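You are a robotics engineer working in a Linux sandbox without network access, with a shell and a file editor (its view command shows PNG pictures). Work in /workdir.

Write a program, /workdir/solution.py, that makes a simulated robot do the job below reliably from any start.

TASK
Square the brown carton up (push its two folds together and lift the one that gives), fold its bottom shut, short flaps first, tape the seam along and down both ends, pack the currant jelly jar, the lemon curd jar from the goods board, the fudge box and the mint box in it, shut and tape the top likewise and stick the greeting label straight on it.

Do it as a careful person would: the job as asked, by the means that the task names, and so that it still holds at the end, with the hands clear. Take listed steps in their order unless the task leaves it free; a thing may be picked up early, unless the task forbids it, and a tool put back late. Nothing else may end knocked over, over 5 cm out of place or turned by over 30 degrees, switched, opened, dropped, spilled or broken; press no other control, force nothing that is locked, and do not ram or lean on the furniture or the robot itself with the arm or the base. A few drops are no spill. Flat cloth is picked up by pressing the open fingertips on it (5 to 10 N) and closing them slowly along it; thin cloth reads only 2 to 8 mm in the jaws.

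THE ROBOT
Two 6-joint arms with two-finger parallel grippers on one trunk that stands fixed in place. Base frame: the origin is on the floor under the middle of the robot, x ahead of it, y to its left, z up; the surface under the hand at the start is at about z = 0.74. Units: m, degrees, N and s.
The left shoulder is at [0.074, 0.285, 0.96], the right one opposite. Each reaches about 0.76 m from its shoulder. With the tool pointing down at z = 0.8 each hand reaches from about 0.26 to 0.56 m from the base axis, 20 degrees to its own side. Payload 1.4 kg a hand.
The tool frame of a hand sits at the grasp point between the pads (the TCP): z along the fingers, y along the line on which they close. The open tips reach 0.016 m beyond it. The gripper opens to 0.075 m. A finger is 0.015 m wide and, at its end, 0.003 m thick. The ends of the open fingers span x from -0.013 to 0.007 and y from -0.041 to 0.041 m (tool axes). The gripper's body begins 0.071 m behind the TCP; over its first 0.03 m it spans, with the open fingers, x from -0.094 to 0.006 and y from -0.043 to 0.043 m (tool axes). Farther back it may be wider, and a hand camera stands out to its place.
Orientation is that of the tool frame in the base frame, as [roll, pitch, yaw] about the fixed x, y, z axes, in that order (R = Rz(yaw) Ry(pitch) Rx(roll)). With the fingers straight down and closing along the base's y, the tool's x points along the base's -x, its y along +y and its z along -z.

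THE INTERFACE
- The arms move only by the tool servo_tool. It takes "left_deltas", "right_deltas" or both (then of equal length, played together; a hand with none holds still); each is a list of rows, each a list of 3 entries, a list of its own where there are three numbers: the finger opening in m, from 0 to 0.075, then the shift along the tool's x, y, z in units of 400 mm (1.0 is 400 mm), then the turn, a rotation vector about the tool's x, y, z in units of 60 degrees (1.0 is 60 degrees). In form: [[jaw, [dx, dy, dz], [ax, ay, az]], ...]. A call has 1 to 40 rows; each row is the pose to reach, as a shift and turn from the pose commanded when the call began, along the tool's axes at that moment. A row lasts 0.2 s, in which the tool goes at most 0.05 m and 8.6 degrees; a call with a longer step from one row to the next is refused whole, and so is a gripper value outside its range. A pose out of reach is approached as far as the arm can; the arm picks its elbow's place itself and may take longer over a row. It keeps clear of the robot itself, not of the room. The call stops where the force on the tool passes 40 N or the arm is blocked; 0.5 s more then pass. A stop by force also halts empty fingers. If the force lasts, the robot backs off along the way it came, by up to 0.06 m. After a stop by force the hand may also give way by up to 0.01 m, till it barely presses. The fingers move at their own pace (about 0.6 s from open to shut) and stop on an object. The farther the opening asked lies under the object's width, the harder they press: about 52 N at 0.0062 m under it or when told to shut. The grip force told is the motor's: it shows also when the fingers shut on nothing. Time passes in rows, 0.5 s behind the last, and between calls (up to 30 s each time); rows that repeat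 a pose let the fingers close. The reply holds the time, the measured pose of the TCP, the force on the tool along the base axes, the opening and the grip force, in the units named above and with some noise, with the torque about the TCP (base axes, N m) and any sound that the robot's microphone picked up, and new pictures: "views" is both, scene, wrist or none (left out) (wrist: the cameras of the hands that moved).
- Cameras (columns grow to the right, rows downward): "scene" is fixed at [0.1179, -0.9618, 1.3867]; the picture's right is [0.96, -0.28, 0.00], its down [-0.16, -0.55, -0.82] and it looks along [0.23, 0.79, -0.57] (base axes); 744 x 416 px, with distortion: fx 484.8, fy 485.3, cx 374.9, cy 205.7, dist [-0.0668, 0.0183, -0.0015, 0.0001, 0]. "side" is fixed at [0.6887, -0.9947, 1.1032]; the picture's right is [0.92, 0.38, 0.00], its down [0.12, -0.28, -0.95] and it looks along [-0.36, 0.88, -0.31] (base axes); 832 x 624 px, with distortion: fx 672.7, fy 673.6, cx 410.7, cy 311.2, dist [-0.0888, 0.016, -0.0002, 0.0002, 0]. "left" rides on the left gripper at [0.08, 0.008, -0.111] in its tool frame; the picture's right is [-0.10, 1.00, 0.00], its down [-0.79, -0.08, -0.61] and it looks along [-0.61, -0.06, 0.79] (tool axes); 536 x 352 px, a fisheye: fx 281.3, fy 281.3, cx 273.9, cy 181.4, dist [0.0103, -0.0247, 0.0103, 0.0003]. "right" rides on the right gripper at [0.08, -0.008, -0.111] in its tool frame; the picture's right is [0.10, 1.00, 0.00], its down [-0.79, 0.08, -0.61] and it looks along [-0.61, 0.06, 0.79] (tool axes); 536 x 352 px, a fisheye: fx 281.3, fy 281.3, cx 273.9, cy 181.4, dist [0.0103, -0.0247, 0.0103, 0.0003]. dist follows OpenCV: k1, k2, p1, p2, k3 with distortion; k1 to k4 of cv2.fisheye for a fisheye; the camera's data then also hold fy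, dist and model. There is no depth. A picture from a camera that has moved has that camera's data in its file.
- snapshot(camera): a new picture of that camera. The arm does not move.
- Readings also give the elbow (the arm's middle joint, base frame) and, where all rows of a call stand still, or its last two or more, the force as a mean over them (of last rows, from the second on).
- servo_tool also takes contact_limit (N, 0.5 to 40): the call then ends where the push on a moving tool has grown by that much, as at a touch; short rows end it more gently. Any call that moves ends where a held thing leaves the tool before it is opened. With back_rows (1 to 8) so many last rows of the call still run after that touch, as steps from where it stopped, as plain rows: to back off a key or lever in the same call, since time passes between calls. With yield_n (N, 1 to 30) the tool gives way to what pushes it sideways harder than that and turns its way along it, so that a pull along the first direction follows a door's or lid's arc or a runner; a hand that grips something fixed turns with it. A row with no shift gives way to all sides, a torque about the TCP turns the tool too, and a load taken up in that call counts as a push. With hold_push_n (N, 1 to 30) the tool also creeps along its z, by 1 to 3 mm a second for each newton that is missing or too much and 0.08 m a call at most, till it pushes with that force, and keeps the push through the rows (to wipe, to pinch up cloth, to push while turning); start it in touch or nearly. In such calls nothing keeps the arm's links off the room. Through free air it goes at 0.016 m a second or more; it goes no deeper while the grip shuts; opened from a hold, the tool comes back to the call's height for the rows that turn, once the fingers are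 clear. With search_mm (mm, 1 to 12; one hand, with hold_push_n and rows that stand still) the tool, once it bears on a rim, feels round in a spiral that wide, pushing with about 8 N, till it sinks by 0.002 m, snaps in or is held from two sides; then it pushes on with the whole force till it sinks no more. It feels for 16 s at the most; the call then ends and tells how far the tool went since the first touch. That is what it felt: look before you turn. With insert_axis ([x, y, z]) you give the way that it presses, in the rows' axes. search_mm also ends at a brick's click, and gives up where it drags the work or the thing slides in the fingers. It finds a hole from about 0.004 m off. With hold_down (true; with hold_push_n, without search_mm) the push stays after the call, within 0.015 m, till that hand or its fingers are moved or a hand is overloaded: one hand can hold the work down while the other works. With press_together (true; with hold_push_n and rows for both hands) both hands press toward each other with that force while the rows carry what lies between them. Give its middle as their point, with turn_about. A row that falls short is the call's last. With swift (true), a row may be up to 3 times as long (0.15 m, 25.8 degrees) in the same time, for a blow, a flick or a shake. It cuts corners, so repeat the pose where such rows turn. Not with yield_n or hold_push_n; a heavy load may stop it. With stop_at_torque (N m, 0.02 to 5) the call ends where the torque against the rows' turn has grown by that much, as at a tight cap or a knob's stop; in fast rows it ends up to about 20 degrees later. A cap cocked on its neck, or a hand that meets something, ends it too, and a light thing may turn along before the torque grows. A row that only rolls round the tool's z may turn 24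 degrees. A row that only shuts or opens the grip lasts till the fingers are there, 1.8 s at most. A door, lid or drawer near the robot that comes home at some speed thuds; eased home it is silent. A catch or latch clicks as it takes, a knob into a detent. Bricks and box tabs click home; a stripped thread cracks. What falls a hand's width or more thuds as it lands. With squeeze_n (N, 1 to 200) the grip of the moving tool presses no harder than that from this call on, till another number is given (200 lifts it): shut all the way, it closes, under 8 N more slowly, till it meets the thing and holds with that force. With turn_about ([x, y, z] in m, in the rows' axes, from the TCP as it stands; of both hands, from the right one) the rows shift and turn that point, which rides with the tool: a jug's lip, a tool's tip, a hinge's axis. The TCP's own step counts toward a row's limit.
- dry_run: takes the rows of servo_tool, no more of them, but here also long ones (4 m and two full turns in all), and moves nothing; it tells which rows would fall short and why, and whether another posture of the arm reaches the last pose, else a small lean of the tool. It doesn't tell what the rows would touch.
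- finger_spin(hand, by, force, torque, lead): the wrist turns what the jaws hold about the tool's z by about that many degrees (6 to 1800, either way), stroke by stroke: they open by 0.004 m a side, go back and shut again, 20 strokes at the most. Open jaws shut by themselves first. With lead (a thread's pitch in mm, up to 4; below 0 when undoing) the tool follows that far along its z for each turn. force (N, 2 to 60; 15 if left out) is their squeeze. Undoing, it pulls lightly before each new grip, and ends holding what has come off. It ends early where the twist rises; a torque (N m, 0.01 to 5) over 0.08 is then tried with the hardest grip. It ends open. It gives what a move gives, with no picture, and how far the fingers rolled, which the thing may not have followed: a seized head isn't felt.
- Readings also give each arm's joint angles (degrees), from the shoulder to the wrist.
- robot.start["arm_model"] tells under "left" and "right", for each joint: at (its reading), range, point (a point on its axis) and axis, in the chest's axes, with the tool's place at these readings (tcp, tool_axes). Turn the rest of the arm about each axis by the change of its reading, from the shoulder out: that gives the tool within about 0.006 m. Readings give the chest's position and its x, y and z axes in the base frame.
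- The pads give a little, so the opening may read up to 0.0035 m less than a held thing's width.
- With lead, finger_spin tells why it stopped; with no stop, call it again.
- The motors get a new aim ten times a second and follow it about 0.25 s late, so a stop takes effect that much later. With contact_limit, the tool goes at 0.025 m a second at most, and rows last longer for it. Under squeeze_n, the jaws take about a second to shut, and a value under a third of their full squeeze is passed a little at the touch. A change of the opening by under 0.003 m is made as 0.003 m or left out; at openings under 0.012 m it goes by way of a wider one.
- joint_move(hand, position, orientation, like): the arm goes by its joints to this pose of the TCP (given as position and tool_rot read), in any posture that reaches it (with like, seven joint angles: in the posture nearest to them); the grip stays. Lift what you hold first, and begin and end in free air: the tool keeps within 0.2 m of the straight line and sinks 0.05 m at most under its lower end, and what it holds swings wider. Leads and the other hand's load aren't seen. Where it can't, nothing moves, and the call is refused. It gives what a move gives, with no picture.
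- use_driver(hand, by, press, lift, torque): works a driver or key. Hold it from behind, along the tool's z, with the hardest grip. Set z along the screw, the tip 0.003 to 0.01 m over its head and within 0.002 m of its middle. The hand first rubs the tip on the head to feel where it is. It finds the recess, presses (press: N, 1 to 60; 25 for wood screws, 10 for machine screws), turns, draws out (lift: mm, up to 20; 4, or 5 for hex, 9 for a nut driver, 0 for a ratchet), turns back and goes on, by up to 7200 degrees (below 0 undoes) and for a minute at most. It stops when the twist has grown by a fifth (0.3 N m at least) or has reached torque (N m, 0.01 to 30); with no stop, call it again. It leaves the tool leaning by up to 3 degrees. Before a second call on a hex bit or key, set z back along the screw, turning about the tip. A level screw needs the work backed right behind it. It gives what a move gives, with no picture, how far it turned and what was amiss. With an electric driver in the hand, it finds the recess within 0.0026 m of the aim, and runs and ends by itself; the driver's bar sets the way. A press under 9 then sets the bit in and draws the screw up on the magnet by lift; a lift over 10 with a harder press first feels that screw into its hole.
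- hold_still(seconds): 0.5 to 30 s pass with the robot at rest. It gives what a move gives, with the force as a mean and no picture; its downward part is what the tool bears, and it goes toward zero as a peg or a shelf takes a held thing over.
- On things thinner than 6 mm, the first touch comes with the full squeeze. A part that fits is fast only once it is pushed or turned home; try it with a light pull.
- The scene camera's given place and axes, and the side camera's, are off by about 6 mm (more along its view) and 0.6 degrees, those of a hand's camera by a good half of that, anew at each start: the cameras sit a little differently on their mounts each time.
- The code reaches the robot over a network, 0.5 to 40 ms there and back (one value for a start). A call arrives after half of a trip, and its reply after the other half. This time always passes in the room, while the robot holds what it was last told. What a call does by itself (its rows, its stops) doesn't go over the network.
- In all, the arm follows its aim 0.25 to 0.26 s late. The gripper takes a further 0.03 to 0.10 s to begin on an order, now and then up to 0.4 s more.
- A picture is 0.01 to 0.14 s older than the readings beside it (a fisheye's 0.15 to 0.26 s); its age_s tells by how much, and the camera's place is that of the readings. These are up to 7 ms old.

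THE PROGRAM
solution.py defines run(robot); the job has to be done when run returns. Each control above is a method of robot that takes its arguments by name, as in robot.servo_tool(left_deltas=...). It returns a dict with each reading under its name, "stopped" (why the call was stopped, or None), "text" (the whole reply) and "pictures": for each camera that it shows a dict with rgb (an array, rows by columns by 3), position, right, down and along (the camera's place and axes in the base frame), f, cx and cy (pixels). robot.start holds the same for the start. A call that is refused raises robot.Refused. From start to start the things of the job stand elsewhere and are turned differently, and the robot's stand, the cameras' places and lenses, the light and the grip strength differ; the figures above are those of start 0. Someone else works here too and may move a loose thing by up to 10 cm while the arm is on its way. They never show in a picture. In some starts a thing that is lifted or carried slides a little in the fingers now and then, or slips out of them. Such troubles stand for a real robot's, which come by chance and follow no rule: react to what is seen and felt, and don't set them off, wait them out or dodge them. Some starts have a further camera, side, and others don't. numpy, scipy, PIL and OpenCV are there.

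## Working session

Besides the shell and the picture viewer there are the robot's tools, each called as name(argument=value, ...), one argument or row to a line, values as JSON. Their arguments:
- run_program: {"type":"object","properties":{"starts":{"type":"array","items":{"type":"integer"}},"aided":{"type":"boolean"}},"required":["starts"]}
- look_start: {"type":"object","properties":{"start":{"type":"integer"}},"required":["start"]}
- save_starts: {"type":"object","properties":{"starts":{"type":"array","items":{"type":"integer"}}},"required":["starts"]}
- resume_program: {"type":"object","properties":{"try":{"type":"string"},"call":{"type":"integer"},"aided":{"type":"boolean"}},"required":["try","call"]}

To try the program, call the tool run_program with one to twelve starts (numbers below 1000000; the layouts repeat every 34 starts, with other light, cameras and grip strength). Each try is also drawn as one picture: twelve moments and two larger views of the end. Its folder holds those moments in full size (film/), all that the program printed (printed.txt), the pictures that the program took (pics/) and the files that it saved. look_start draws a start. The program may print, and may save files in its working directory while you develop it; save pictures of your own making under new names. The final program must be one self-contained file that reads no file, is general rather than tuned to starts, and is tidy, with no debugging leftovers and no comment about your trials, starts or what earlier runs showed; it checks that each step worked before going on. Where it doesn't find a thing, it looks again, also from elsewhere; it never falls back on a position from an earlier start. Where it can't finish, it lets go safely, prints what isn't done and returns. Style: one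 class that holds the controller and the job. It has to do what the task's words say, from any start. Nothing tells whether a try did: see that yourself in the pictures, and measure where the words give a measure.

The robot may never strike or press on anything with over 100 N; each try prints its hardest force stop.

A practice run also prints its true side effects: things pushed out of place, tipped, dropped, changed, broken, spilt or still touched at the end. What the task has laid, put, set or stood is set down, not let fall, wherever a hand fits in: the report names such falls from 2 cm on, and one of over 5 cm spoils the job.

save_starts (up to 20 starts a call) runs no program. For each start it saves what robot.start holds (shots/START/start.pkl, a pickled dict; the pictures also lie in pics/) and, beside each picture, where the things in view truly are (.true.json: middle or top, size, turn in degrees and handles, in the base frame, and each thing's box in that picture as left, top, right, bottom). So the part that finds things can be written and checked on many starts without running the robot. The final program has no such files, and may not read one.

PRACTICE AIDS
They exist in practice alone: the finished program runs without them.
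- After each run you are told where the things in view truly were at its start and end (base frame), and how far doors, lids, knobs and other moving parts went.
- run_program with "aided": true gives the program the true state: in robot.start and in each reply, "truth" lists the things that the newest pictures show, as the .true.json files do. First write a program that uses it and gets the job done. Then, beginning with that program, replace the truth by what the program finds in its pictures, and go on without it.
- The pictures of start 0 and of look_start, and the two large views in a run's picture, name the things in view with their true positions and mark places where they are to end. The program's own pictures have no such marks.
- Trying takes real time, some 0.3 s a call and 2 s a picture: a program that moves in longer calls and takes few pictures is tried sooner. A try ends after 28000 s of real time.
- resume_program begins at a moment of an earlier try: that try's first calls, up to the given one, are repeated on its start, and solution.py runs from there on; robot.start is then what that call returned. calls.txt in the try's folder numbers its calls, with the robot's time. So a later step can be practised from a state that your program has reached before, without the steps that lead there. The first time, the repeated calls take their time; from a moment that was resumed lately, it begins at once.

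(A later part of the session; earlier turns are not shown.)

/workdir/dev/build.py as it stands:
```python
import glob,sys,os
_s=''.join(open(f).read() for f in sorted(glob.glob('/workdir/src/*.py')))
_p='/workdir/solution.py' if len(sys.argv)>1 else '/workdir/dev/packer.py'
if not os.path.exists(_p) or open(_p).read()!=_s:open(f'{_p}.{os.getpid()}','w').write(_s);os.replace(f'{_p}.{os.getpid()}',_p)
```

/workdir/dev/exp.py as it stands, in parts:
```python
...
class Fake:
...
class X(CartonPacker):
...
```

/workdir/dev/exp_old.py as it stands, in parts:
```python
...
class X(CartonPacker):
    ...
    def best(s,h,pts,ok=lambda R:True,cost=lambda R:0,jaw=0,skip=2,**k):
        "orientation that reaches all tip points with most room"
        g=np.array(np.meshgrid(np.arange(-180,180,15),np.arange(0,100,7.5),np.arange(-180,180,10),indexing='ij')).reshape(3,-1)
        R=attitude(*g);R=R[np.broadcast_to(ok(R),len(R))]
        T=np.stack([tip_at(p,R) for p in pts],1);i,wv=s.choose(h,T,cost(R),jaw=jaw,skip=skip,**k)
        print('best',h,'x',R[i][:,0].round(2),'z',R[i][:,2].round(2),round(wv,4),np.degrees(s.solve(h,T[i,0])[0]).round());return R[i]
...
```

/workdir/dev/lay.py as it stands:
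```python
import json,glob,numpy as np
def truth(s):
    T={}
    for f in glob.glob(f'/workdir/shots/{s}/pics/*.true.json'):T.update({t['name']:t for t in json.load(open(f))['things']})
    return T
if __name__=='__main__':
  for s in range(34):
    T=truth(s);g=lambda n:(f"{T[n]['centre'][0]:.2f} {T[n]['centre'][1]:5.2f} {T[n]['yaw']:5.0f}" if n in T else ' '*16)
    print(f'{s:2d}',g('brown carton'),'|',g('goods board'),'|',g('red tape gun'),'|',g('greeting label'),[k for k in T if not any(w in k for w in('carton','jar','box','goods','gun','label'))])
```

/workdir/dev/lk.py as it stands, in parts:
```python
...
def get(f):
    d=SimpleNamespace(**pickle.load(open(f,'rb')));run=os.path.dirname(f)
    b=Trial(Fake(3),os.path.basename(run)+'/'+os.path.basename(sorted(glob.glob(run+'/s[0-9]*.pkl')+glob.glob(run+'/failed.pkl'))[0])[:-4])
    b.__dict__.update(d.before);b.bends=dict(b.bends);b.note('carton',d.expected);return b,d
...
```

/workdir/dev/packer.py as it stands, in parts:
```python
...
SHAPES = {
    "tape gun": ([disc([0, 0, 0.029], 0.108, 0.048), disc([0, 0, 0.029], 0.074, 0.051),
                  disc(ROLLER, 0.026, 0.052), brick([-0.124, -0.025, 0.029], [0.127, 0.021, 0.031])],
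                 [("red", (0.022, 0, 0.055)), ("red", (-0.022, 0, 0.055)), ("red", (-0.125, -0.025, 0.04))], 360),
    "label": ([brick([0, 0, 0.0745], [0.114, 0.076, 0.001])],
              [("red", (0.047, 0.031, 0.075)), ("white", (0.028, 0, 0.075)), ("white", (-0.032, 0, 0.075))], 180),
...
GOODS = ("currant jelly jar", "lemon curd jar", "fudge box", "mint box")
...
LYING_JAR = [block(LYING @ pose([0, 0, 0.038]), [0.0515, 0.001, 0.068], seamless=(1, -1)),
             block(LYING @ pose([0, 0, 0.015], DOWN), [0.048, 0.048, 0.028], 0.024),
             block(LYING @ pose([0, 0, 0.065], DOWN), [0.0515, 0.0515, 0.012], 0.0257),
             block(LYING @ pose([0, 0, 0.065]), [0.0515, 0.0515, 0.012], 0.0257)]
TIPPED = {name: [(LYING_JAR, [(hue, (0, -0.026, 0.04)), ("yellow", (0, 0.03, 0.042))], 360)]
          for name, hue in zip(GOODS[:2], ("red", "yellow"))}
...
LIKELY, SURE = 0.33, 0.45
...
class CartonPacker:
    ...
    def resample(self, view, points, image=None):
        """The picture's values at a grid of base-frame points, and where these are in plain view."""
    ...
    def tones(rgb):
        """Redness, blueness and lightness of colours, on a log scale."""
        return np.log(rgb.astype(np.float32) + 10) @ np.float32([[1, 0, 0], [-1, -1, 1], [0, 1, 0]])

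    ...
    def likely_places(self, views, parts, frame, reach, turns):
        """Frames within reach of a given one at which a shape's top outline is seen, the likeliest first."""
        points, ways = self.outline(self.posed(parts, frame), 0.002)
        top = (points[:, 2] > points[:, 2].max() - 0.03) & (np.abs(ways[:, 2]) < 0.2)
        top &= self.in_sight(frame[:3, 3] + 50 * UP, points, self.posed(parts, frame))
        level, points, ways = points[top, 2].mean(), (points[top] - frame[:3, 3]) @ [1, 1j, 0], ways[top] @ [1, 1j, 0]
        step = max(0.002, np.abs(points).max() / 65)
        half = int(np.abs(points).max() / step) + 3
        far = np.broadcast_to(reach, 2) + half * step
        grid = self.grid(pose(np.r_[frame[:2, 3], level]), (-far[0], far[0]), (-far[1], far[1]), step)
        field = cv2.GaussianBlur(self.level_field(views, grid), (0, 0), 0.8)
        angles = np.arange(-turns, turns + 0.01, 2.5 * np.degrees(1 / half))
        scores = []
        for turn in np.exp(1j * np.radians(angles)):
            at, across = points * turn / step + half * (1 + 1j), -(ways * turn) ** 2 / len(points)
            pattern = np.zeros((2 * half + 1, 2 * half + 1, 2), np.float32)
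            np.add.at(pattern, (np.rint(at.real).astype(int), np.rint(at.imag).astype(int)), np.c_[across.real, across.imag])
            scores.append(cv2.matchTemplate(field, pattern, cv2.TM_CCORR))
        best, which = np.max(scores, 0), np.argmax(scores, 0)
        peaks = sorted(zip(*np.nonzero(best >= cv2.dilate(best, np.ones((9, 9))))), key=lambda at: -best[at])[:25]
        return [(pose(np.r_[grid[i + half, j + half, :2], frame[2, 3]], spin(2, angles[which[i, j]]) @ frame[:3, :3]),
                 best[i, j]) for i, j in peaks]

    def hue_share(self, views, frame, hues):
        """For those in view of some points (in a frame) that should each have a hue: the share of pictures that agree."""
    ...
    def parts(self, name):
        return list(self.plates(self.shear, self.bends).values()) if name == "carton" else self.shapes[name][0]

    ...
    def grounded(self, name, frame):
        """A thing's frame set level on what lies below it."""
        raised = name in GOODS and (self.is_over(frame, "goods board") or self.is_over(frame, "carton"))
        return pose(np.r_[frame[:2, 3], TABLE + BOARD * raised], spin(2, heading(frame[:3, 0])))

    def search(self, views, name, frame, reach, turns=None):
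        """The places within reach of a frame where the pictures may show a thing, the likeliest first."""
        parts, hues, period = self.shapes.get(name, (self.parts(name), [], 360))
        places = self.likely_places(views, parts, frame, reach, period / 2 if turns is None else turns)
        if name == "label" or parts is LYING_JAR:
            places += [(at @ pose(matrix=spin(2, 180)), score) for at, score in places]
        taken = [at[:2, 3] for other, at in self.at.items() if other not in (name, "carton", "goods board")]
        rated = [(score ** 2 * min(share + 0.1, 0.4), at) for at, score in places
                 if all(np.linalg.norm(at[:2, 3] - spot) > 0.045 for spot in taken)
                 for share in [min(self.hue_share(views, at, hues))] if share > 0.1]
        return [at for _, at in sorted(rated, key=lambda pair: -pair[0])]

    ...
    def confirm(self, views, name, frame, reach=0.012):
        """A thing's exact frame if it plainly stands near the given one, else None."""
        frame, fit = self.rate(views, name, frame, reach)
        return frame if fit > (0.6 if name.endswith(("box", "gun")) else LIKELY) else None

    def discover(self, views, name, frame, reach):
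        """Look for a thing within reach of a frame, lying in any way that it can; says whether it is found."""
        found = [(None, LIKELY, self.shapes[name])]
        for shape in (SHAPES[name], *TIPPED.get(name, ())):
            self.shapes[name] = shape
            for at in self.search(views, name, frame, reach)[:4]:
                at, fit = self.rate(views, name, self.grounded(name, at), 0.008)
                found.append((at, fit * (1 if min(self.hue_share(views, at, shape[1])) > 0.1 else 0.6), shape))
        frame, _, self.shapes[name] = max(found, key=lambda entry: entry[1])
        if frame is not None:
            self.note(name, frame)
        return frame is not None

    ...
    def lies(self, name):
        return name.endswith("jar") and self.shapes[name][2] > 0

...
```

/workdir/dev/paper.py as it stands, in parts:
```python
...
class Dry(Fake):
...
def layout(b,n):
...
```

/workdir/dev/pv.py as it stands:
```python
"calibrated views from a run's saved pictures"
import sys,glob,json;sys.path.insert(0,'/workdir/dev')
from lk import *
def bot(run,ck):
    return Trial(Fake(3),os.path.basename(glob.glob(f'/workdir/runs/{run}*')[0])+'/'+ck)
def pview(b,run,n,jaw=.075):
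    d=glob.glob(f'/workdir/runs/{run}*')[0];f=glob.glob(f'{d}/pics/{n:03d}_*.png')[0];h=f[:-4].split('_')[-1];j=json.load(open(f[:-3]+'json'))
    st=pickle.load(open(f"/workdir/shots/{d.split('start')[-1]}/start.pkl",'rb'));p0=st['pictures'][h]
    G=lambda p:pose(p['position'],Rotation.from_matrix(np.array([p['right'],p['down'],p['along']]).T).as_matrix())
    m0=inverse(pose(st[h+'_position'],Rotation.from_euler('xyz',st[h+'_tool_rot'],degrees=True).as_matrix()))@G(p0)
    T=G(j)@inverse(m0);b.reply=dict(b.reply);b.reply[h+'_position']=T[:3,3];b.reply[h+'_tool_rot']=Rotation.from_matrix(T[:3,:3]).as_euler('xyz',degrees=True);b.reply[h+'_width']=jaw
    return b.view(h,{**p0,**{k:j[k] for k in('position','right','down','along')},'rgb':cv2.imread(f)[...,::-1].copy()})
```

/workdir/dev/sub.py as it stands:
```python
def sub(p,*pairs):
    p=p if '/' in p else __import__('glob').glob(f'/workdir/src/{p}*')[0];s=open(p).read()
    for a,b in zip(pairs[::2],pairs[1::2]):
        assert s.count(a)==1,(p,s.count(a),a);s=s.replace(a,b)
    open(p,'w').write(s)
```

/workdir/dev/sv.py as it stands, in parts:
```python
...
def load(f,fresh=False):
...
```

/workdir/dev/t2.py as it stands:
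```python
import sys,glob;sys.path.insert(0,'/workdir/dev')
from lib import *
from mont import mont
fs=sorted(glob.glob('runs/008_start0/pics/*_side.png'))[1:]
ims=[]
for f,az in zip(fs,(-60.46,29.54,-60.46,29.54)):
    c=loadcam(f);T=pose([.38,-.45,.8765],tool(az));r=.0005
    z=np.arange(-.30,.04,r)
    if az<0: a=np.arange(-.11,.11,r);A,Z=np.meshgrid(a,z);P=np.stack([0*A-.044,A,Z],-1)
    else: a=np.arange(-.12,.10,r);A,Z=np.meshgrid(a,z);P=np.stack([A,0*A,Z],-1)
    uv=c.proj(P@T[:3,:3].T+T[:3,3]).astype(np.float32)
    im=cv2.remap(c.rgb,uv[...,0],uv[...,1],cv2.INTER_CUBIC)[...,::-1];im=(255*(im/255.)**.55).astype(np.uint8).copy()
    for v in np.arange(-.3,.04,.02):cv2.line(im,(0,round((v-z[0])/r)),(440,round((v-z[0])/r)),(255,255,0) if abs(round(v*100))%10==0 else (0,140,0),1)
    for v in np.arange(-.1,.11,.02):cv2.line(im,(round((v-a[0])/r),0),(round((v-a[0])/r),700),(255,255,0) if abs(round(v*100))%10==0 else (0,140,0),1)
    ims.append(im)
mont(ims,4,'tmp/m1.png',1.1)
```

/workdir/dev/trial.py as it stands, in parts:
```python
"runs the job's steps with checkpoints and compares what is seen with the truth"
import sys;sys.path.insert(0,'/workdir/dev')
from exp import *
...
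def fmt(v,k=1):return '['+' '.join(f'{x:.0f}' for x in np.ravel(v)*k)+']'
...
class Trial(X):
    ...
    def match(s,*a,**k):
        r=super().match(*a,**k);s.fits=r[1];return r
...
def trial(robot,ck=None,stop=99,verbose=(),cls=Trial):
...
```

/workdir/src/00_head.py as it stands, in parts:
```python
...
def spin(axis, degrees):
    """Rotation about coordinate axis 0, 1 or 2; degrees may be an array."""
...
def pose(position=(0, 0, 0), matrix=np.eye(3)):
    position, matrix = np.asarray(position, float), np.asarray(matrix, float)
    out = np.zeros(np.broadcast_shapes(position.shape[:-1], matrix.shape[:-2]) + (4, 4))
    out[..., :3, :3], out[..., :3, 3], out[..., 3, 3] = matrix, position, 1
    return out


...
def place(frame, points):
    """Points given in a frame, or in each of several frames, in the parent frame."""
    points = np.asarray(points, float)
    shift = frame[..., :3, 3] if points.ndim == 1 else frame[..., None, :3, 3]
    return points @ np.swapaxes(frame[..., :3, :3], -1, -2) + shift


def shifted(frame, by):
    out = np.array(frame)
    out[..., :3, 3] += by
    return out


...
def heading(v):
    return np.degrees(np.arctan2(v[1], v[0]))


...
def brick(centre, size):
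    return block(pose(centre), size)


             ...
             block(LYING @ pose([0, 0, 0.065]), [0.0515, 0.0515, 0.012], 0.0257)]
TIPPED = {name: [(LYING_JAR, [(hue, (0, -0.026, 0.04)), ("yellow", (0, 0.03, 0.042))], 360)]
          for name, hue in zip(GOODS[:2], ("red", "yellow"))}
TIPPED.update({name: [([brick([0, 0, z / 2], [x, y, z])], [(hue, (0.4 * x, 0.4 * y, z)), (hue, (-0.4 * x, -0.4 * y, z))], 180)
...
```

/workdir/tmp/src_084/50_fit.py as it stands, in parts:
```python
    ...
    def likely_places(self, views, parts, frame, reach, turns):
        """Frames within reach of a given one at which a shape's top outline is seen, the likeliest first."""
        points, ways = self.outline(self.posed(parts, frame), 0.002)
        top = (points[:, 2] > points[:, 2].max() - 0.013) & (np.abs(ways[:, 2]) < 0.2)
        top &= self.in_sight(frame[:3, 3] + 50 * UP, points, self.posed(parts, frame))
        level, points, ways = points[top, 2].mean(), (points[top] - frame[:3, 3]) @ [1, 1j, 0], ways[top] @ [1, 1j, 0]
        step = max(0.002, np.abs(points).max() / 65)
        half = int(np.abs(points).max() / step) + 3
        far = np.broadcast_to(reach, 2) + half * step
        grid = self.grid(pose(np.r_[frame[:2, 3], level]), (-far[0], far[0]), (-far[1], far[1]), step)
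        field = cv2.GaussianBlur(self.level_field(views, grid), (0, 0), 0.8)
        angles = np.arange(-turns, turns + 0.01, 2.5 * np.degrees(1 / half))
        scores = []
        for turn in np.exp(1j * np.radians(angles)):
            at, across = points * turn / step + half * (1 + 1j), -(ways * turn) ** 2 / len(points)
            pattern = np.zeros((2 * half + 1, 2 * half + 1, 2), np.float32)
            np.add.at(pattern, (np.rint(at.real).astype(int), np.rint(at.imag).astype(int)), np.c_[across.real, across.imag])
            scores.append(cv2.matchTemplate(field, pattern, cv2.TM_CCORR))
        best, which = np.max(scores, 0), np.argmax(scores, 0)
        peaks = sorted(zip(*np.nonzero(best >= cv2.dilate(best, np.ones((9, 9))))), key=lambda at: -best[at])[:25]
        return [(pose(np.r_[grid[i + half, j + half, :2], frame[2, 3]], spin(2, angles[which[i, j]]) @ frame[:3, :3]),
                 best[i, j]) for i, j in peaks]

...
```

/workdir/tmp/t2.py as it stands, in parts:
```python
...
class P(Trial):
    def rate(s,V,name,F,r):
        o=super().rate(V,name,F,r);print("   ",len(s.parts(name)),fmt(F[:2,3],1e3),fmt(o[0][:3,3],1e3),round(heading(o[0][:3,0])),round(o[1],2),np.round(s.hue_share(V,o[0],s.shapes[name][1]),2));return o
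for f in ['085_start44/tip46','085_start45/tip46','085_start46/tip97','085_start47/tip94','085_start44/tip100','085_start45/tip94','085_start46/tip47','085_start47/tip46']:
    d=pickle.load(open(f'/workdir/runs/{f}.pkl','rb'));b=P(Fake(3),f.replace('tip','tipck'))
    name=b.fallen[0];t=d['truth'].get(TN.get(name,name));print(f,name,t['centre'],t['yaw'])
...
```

```bash
cd /workdir/tmp && cat > t3.py <<'EOF'
import sys;sys.path.insert(0,'/workdir/dev')
from trial import *
for f,xy,h in [('085_start44/tip46',(435,137),30),('085_start45/tip46',(416,228),32),('085_start46/tip97',(315,180),-1),('085_start47/tip94',(319,268),31)]:
    d=pickle.load(open(f'/workdir/runs/{f}.pkl','rb'));b=Trial(Fake(3),f.replace('tip','tipck'));name=b.fallen[0]
    F=pose(np.r_[np.array(xy)/1e3,b.at[name][2,3]],spin(2,h));b.shapes[name]=TIPPED[name][0]
    F,fit=b.match(d['V'],name,LYING_JAR,F,.005,2);print(f,fmt(F[:2,3],1e3),fit)
    for v in d['V']:
        for y in (.03,-.026):
            a=np.radians([-50,-30,0,30,50]);P=place(F,np.c_[.0257*np.sin(a),0*a+y,.026+.0257*np.cos(a)]);rgb,seen=b.resample(v,P[None]);print('  ',y,*[fmt(t,100) for t in b.tones(rgb[0])-b.wood[v.name]])
    pl=b.likely_places(d['V'],LYING_JAR,shifted(F,[.03,.02,0]),.13,180)[:6];print([(fmt(p[:2,3],1e3),round(heading(p[:3,0])),round(float(s),2)) for p,s in pl])
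EOF
OMP_NUM_THREADS=1 python3 t3.py
```

```text
085_start44/tip46 [435 138] 0.8689253687376477
   0.03 [10 -50 -53] [3 -37 -6] [-11 -12 40] [9 -41 -51] [17 -60 -55]
   -0.026 [94 21 -113] [85 24 -97] [100 25 -112] [100 18 -121] [69 6 -98]
   0.03 [11 -48 -55] [2 -37 12] [1 -34 12] [10 -51 -50] [14 -33 -42]
   -0.026 [91 21 -110] [78 26 -90] [94 22 -106] [84 18 -105] [35 5 -54]
[('[483 58]', 24, 0.83), ('[569 98]', 24, 0.81), ('[355 268]', 179, 0.66), ('[451 280]', 90, 0.65), ('[359 280]', -90, 0.64), ('[417 280]', -90, 0.64)]
085_start45/tip46 [416 228] 0.9506629940294141
   0.03 [14 -53 -47] [3 -36 6] [1 -34 19] [7 -45 -46] [11 -40 -45]
   -0.026 [3 -93 32] [2 -82 38] [-0 -93 40] [3 -94 31] [3 -74 22]
   0.03 [12 -47 -67] [4 -37 -38] [2 -34 -31] [-3 -27 -71] [5 -25 -65]
   -0.026 [4 -93 25] [2 -83 32] [1 -96 33] [3 -92 19] [3 -73 6]
[('[416 222]', 30, 0.61), ('[408 236]', -150, 0.59), ('[508 264]', 180, 0.57), ('[458 340]', 90, 0.56), ('[446 288]', 90, 0.54), ('[422 288]', -89, 0.53)]
085_start46/tip97 [315 180] 1.053088404346096
   0.03 [10 -48 -80] [5 -39 -56] [-11 -21 51] [1 -34 21] [15 -58 -45]
   -0.026 [4 -96 15] [2 -90 26] [-21 19 61] [-16 -4 56] [3 -99 24]
   0.03 [6 -45 -80] [5 -38 -48] [-12 -16 53] [1 -37 17] [12 -55 -41]
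   -0.026 [3 -96 18] [3 -83 28] [-9 -13 47] [-4 -39 35] [3 -99 22]
[('[415 120]', -43, 0.85), ('[393 292]', 88, 0.55), ('[319 290]', 88, 0.55), ('[431 292]', 94, 0.55), ('[297 290]', -91, 0.54), ('[405 292]', -91, 0.54)]
085_start47/tip94 [320 267] 1.1069805900909027
   0.03 [13 -51 -53] [6 -36 -24] [-1 -33 25] [6 -41 -60] [8 -39 -58]
   -0.026 [98 18 -122] [92 26 -111] [87 28 -105] [92 21 -122] [67 13 -105]
   0.03 [11 -52 -49] [5 -38 -17] [-3 -23 36] [6 -40 -59] [8 -43 -59]
   -0.026 [94 14 -118] [94 28 -113] [82 27 -101] [97 23 -125] [68 13 -107]
[('[394 363]', 0, 0.54), ('[258 285]', 179, 0.52), ('[394 375]', 0, 0.52), ('[374 163]', -101, 0.52), ('[404 301]', 95, 0.5), ('[226 349]', -90, 0.5)]
```

```bash
cd /workdir && cat > tmp/e3.py <<'EOF'
import sys;sys.path.insert(0,'/workdir/dev')
from sub import sub
sub('00_','''[(hue, (0, -0.026, 0.04)), ("yellow", (0, 0.03, 0.042))], 360)]
          for name, hue in zip(GOODS[:2], ("red", "yellow"))}''','''[(hue, (0, -0.026, 0.04))], 180)] for name, hue in zip(GOODS[:2], ("red", "yellow"))}''')
sub('50_','points[:, 2].max() - 0.03','points[:, 2].max() - 0.013')
sub('55_','''        places = self.likely_places(views, parts, frame, reach, period / 2 if turns is None else turns)
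        if name == "label" or parts is LYING_JAR:
            places += [(at @ pose(matrix=spin(2, 180)), score) for at, score in places]
''','''        lying = parts is LYING_JAR
        places = self.likely_places(views, [brick([0, 0, 0.03], [0.0515, 0.072, 0.001])] if lying else parts, frame, reach, period / 2)
        if lying or name == "label":
            places = [(at @ pose([0, y, 0], spin(2, turn)), score) for at, score in places
                      for y in ((0, -0.012, 0.012) if lying else [0]) for turn in (0, 180)]
''','def search(self, views, name, frame, reach, turns=None):','def search(self, views, name, frame, reach):',
'''            for at in self.search(views, name, frame, reach)[:4]:
                at, fit = self.rate(views, name, self.grounded(name, at), 0.008)
                found.append((at, fit * (1 if min(self.hue_share(views, at, shape[1])) > 0.1 else 0.6), shape))
''','''            found += [(*self.rate(views, name, self.grounded(name, at), 0.008), shape)
                      for at in self.search(views, name, frame, reach)[:10 if shape[0] is LYING_JAR else 3]]
''',
'''        return frame if fit > (0.6 if name.endswith(("box", "gun")) else LIKELY) else None''',
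'''        return frame if fit > (0.6 if name.endswith(("box", "gun")) or self.lies(name) else LIKELY) else None''')
sub('80_','''return name.endswith("jar") and self.shapes[name][2] > 0''','''return self.parts(name) is LYING_JAR''')
EOF
python3 tmp/e3.py; cd tmp; time OMP_NUM_THREADS=1 python3 t2.py | head -60
```

```text
085_start44/tip46 currant jelly jar [0.436, 0.137, 0.775] 30.0
    2 [434 128] [434 128 748] 31 0.21 [0.52]
    2 [420 150] [434 128 748] 31 0.21 [0.52]
    2 [450 106] [462 78 748] 31 0.07 [0.]
    4 [444 124] [441 126 748] -150 0.76 [0.62]
    4 [450 114] [441 126 748] -150 0.76 [0.62]
    4 [438 134] [435 138 748] 31 0.87 [0.62]
    4 [438 134] [441 126 748] -150 0.76 [0.62]
    4 [434 138] [435 138 748] 31 0.87 [0.62]
    4 [440 128] [435 138 748] 31 0.87 [0.57]
    4 [440 128] [441 126 748] -150 0.76 [0.62]
    4 [428 148] [435 138 748] 31 0.87 [0.57]
    4 [454 108] [442 126 748] -150 0.76 [0.62]
    4 [448 118] [441 126 748] -150 0.76 [0.62]
085_start45/tip46 lemon curd jar [0.415, 0.232, 0.766] 32.0
    2 [418 210] [414 216 740] 31 0.25 [0.24]
    2 [396 242] [415 216 740] 31 0.25 [0.24]
    4 [414 228] [416 228 740] 32 0.93 [0.67]
    4 [414 228] [415 229 740] -149 0.68 [0.48]
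    4 [420 217] [416 228 740] 32 0.95 [0.67]
    4 [420 217] [415 229 740] -150 0.67 [0.48]
    4 [408 238] [416 228 740] 31 0.95 [0.67]
    4 [398 278] [398 263 740] 23 0.23 [0.43]
    4 [399 266] [398 262 740] 23 0.23 [0.43]
085_start46/tip97 lemon curd jar [0.325, 0.178, 0.767] 0.0
    2 [315 203] [315 189 740] -180 0.24 [0.43]
    4 [315 187] [316 180 740] 0 1.05 [0.57]
    4 [315 181] [315 185 740] 179 0.54 [0.1]
    4 [315 181] [315 180 740] -1 1.05 [0.57]
    4 [315 169] [315 185 740] 179 0.53 [0.05]
    4 [315 211] [316 222 740] 0 0.7 [0.81]
    4 [317 223] [316 222 740] 0 0.7 [0.76]
    4 [317 235] [316 222 740] 0 0.7 [0.76]
    4 [315 169] [316 180 740] 0 1.05 [0.57]
    4 [317 211] [316 197 740] -2 0.43 [0.]
085_start47/tip94 currant jelly jar [0.327, 0.264, 0.766] -149.0
    2 [323 257] [323 256 740] 31 0.26 [0.48]
    2 [309 279] [323 257 740] 31 0.26 [0.43]
    4 [319 269] [320 267 740] 31 1.11 [0.52]
    4 [325 259] [326 257 740] -149 0.77 [0.71]
    4 [313 279] [320 267 740] 31 1.11 [0.57]
    4 [325 259] [320 267 740] 31 1.11 [0.52]
    4 [357 277] [376 284 740] 11 -0.06 [0.]
    4 [293 287] [293 285 740] 0 0.35 [0.19]
    4 [293 299] [292 285 740] 1 0.35 [0.19]
    4 [303 299] [305 299 740] 90 0.18 [0.1]
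085_start44/tip100 fudge box [0.418, -0.077, 0.775] -60.0
    1 [417 -78] [415 -78 740] 120 0.89 [0.43 0.52]
085_start45/tip94 mint box [0.523, 0.245, 0.765] -168.0
    2 [527 241] [529 242 740] -150 0.46 [0.86 0.86]
    1 [527 235] [520 249 740] 120 0.54 [0.62 0.43]
    1 [519 249] [520 249 740] 120 0.54 [0.62 0.43]
    1 [525 241] [525 241 740] -150 1.31 [0.57 0.62]
085_start46/tip47 fudge box [0.546, 0.14, 0.765] 82.0
    2 [539 143] [539 146 740] 96 0.43 [0.86 0.86]
    1 [543 147] [544 149 740] 5 0.51 [0.24 0.57]
    1 [531 145] [530 148 740] 7 0.46 [0.38 0.48]
    1 [539 143] [539 143 740] 96 1.13 [0.57 0.57]
085_start47/tip46 mint box [0.477, 0.156, 0.775] -180.0
    2 [471 163] [490 164 740] 91 0.43 [0.86 0.  ]
real	0m6.889s
user	0m6.588s
sys	0m0.112s
```

```bash
cd /workdir && cat > tmp/e3.py <<'EOF'
import sys;sys.path.insert(0,'/workdir/dev')
from sub import sub
sub('55_','''        return frame, fit - 0.22 * (max(self.hue_share(views, frame, hues)) <= 0.1)
''','''        return frame, fit - 0.22 * (max(self.hue_share(views, frame, hues)) <= 0.1)

    def is_plain(self, name):
        """Whether a thing, as it lies, shows long clear edges from close by, so that a better fit is asked of it."""
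        return name.endswith(("box", "gun")) or self.lies(name)
''','''        return frame if fit > (0.6 if name.endswith(("box", "gun")) or self.lies(name) else LIKELY) else None''',
'''        return frame if fit - 0.25 * self.is_plain(name) > LIKELY else None''',
'''            found += [(*self.rate(views, name, self.grounded(name, at), 0.008), shape)
                      for at in self.search(views, name, frame, reach)[:10 if shape[0] is LYING_JAR else 3]]
''','''            for at in self.search(views, name, frame, reach)[:10 if self.lies(name) else 3]:
                at, fit = self.rate(views, name, self.grounded(name, at), 0.008)
                found.append((at, fit - 0.25 * self.is_plain(name), shape))
''')
EOF
python3 tmp/e3.py; cat dev/sv.py; cat > tmp/t3.py <<'EOF'
import sys;sys.path.insert(0,'/workdir/dev')
from trial import *
import glob
class P(Trial):
    def rate(s,V,name,F,r):
        o=super().rate(V,name,F,r);k=(len(s.parts(name)),round(s.parts(name)[0].half[2]*2e3));s.best[k]=max(s.best.get(k,0),round(o[1],2));return o
from pv import *
for run in ('085_start44','085_start45','085_start46','085_start47'):
    b=P(Fake(3),run+'/s0')
    fs=sorted(glob.glob(f'/workdir/runs/{run}/tip[0-9]*.pkl'),key=lambda f:int(f.split('tip')[-1][:-4]))
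    d=pickle.load(open(fs[0],'rb'));b=P(Fake(3),run+'/'+os.path.basename(fs[0]).replace('tip','tipck')[:-4])
    for name in GOODS:
        if name!=b.fallen[0]:
            F=b.at[name];b.best={};r=b.discover(d['V'],name,F,.13);print(run,name,r,b.best,fmt((b.at[name]-F)[:2,3],1e3),b.shapes[name] is SHAPES[name])
EOF
cd tmp;OMP_NUM_THREADS=1 python3 t3.py
```

```text
"calibrated surveys, cached"
import sys,glob,time;sys.path.insert(0,'/workdir/dev')
from exp import *
RUNS=sorted(glob.glob('/workdir/runs/06[78]_start*/survey.pkl'))
def load(f,fresh=False):
    n=int(f.split('start')[1].split('/')[0]);c=f'/workdir/tmp/sv{n}.pkl'
    b=X(Fake(3),f.split('runs/')[1][:-4]);b.n=n
    if os.path.exists(c) and not fresh:b.__dict__.update(pickle.load(open(c,'rb')))
    else:
        t=time.time();b.points=b.calibrate(b.V);print(n,'cal',round(time.time()-t,1),len(b.points),b.shared)
        pickle.dump({k:v for k,v in b.__dict__.items() if k!='robot'},open(c,'wb'))
    for v in b.V:v.fields={}
    return b
if __name__=='__main__':
    for f in RUNS[int(sys.argv[1])::2]:load(f,True)
085_start44 lemon curd jar True {(2, 70): np.float64(0.61)} [1 -0] True
085_start44 fudge box True {(2, 42): np.float64(1.07), (1, 70): np.float64(0.66), (1, 50): np.float64(0.66)} [1 1] True
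085_start44 mint box True {(2, 42): np.float64(1.1), (1, 70): np.float64(0.44), (1, 50): np.float64(0.74)} [1 1] True
085_start45 currant jelly jar True {(2, 70): np.float64(0.87), (4, 68): np.float64(0.45)} [1 0] True
085_start45 fudge box True {(2, 42): np.float64(1.03), (1, 70): np.float64(0.46), (1, 50): np.float64(0.61)} [1 0] True
085_start45 mint box True {(2, 42): np.float64(1.2), (1, 70): np.float64(0.46), (1, 50): np.float64(0.47)} [1 -0] True
085_start46 currant jelly jar True {(2, 70): np.float64(0.73), (4, 68): np.float64(0.58)} [2 -0] True
085_start46 lemon curd jar True {(2, 70): np.float64(0.89), (4, 68): np.float64(0.52)} [2 -1] True
085_start46 mint box True {(2, 42): np.float64(1.04), (1, 70): np.float64(0.58), (1, 50): np.float64(0.61)} [2 -0] True
085_start47 currant jelly jar False {} [0 0] False
085_start47 lemon curd jar True {(2, 70): np.float64(0.36)} [1 -0] True
085_start47 fudge box False {} [0 0] False
```

```bash
cd /workdir; cat dev/paper.py | head -70; cat > solution.py <<'EOF'
import sys;sys.path.insert(0,'/workdir/dev')
from trial import *
def run(robot): trial(robot)
EOF
```

```text
"the job on paper: truth instead of pictures, an ideal robot without contacts"
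import sys;sys.path.insert(0,'/workdir/dev')
from exp import *
from lay import truth
import time
TN={'tape gun':'red tape gun','label':'greeting label','carton':'brown carton'}
def true_frame(T,name):
    t=T[TN.get(name,name)];F=pose(t['centre'],spin(2,t['yaw']))
    F=F@{'tape gun':pose([.0333,.007,0]),'label':pose(matrix=spin(2,90)),'carton':pose([.075,0,0],spin(0,-90))}.get(name,np.eye(4))
    F[2,3]=.748 if name in GOODS else .7461 if name=='carton' else .74;return F
class Dry(Fake):
    class Refused(Exception):pass
    def __init__(s,n):
        super().__init__(n);s.r=dict(s.start);s.r['stopped']=None;s.r['text']=''
    def servo_tool(s,**k):
        s.r=dict(s.r)
        for h in HANDS:
            rows=k.get(h+'_deltas')
            if not rows:continue
            T=pose(s.r[h+'_position'],Rotation.from_euler('xyz',s.r[h+'_tool_rot'],degrees=True).as_matrix())@pose(np.array(rows[-1][1])*.4,rotation(np.radians(rows[-1][2])*60))
            s.r[h+'_position']=T[:3,3];s.r[h+'_tool_rot']=Rotation.from_matrix(T[:3,:3]).as_euler('xyz',degrees=True);s.r[h+'_width']=rows[-1][0];n=len(rows)
        s.r['time']+=n*.2+.5;return s.r
    def snapshot(s,camera):return s.r
    def hold_still(s,seconds):s.r['time']+=seconds;return s.r
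def layout(b,n):
    T={}
    for k in(n,n+34):
        if os.path.exists(f'/workdir/shots/{k}'):T.update(truth(k))
    import glob
    for f in glob.glob('/workdir/runs/06[78]_start*/survey.pkl'):
        if int(f.split('start')[1].split('/')[0])%34==n:
            c=f'/workdir/tmp/T{n}.pkl'
            if not os.path.exists(c):pickle.dump(pickle.load(open(f,'rb'))['T'],open(c,'wb'))
            T.update(pickle.load(open(c,'rb')))
    if 'brown carton' not in T:
        t=T['brown carton inside'];T['brown carton']=dict(centre=np.array(t['top'])+.045*spin(2,t['yaw'])[:,1],yaw=t['yaw'])
    C=true_frame(T,'carton');co=place(C,np.c_[options([-.18,.18],[0],[-.128,.128]).T])
    if 'red tape gun' not in T:T['red tape gun']=dict(centre=[T['brown carton']['centre'][0]+.05,co[:,1].min()-.14,.77],yaw=0)
    if 'goods board' not in T:T['goods board']=dict(centre=np.mean([T[k]['centre'] for k in GOODS if k in T],0),yaw=T['mint box']['yaw'])
    for name in(*SHAPES,'carton'):b.note(name,true_frame(T,name))
    f=f'/workdir/tmp/room{n}.pkl'
    if os.path.exists(f):r=pickle.load(open(f,'rb'));b.edge,b.obstacles['leaflet']=r['edge'],r['leaflet']
    else:
        b.edge=max(.17,min(co[:,0].min()-.02,b.at['goods board'][0,3]-.13));foot=max(co[:,0].max()+.04,b.at['label'][0,3]+.05)
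        b.obstacles['leaflet']=block(pose([foot,b.at['label'][1,3]-.32,.74],spin(1,30))@pose([.05,0,.14]),[.1,.47,.38])
    b.obstacles['table']=brick([b.edge+.5,0,.64],[1,2,.2]);b.right_end=min(b.at['tape gun'][1,3]-.1,-.6)

def draw(b,S=420,extra=()):
    "top view"
    im=np.full((int(.85*S),int(1.25*S),3),255,np.uint8);px=lambda p:np.int32(np.c_[(.45-p[:,1])*S,(.9-p[:,0])*S])
    for k,o in sorted(b.obstacles.items(),key=lambda kv:kv[0]!='table'):
        c=place(o.frame,options([-1,1],[-1,1],[-1,1]).T*o.half)
        if k=='leaflet':
            c=place(o.frame,options(np.linspace(-1,1,30),np.linspace(-1,1,30),np.linspace(-1,1,30)).T*o.half);c=c[(c[:,2]>.74)&(c[:,2]<.76)]
        if o.rounding:cv2.circle(im,tuple(px(o.frame[None,:3,3])[0].tolist()),int(o.rounding*S),(0,0,200),1)
        else:cv2.polylines(im,[cv2.convexHull(px(c))],True,(0,100,180) if 'carton' in k else (0,0,0),1)
    for p,col in extra:
        for u in px(np.reshape(p,(-1,3))):cv2.circle(im,tuple(u.tolist()),2,col,-1)
    return im
```

```bash
cd /workdir/tmp && cat > t4.py <<'EOF'
import sys;sys.path.insert(0,'/workdir/dev')
from paper import *
for n in range(34):
    b=X(Dry(n));layout(b,n);f=lambda k:f"{b.at[k][0,3]:.2f},{b.at[k][1,3]:5.2f}"
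    print(n,f"edge {b.edge:.2f}",'carton',f('carton'),round(heading(b.at['carton'][:3,0])),'gun',f('tape gun'),'board',f('goods board'),'label',f('label'),round(heading(b.at['label'][:3,0])))
EOF
OMP_NUM_THREADS=1 python3 t4.py
```

```text
0 edge 0.19 carton 0.37,-0.36 -108 gun 0.40,-0.62 board 0.28, 0.00 label 0.55, 0.00 -8
1 edge 0.27 carton 0.45,-0.25 -98 gun 0.56,-0.52 board 0.48, 0.06 label 0.65, 0.11 7
2 edge 0.27 carton 0.46,-0.30 -98 gun 0.57,-0.57 board 0.46, 0.10 label 0.64, 0.07 -21
3 edge 0.27 carton 0.47,-0.23 -86 gun 0.58,-0.52 board 0.46, 0.12 label 0.71, 0.08 11
4 edge 0.20 carton 0.39,-0.27 -105 gun 0.50,-0.61 board 0.35, 0.11 label 0.59, 0.09 -10
5 edge 0.28 carton 0.46,-0.26 -101 gun 0.56,-0.59 board 0.42, 0.12 label 0.60, 0.10 -2
6 edge 0.16 carton 0.39,-0.23 -81 gun 0.49,-0.55 board 0.38, 0.11 label 0.59, 0.10 3
7 edge 0.32 carton 0.52,-0.20 -99 gun 0.62,-0.53 board 0.45, 0.14 label 0.71, 0.13 7
8 edge 0.26 carton 0.49,-0.14 -99 gun 0.58,-0.47 board 0.39, 0.18 label 0.68, 0.12 12
9 edge 0.17 carton 0.43,-0.32 -107 gun 0.53,-0.67 board 0.30,-0.01 label 0.54, 0.03 -30
10 edge 0.32 carton 0.53,-0.29 -118 gun 0.60,-0.60 board 0.50, 0.12 label 0.74, 0.05 1
11 edge 0.29 carton 0.51,-0.24 -63 gun 0.56,-0.60 board 0.49, 0.09 label 0.66, 0.02 18
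12 edge 0.29 carton 0.49,-0.31 -72 gun 0.55,-0.65 board 0.42, 0.06 label 0.67, 0.03 4
13 edge 0.18 carton 0.42,-0.25 -68 gun 0.48,-0.59 board 0.32, 0.10 label 0.55, 0.07 -21
14 edge 0.24 carton 0.46,-0.27 -95 gun 0.55,-0.59 board 0.37, 0.07 label 0.58, 0.06 -7
15 edge 0.25 carton 0.44,-0.32 -83 gun 0.52,-0.65 board 0.38, 0.04 label 0.59,-0.02 0
16 edge 0.18 carton 0.39,-0.10 -87 gun 0.47,-0.42 board 0.31, 0.23 label 0.56, 0.19 6
17 edge 0.17 carton 0.36,-0.31 -120 gun 0.48,-0.66 board 0.39, 0.05 label 0.59, 0.05 1
18 edge 0.18 carton 0.33,-0.09 161 gun 0.45,-0.42 board 0.30, 0.20 label 0.57, 0.21 -13
19 edge 0.19 carton 0.38,-0.25 -106 gun 0.49,-0.59 board 0.39, 0.09 label 0.63, 0.11 -1
20 edge 0.17 carton 0.38,-0.23 -65 gun 0.43,-0.58 board 0.31, 0.09 label 0.52, 0.08 25
21 edge 0.20 carton 0.41,-0.15 -75 gun 0.47,-0.49 board 0.33, 0.19 label 0.54, 0.19 -10
22 edge 0.32 carton 0.52,-0.21 -83 gun 0.59,-0.53 board 0.45, 0.21 label 0.64, 0.17 -21
23 edge 0.27 carton 0.53,-0.22 -68 gun 0.57,-0.51 board 0.50, 0.10 label 0.69, 0.09 11
24 edge 0.21 carton 0.36,-0.24 -88 gun 0.44,-0.56 board 0.37, 0.16 label 0.56, 0.11 14
25 edge 0.20 carton 0.38,-0.34 -100 gun 0.47,-0.67 board 0.34, 0.04 label 0.57,-0.01 12
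26 edge 0.17 carton 0.41,-0.16 -62 gun 0.46,-0.51 board 0.26, 0.20 label 0.51, 0.16 -4
27 edge 0.22 carton 0.47,-0.25 -99 gun 0.51,-0.55 board 0.41, 0.10 label 0.61, 0.10 -8
28 edge 0.21 carton 0.42,-0.24 -107 gun 0.52,-0.58 board 0.34, 0.11 label 0.55, 0.08 -8
29 edge 0.29 carton 0.49,-0.28 -95 gun 0.58,-0.60 board 0.42, 0.06 label 0.63, 0.04 15
30 edge 0.28 carton 0.49,-0.14 -94 gun 0.58,-0.46 board 0.41, 0.26 label 0.63, 0.22 -3
31 edge 0.35 carton 0.52,-0.18 -98 gun 0.61,-0.51 board 0.54, 0.16 label 0.75, 0.13 3
32 edge 0.28 carton 0.44,-0.12 -110 gun 0.61,-0.44 board 0.52, 0.23 label 0.69, 0.21 8
33 edge 0.29 carton 0.47,-0.29 -78 gun 0.54,-0.63 board 0.42, 0.12 label 0.64, 0.06 1
```

```bash
cd /workdir && python3 dev/build.py
```

```text
(no output)
```

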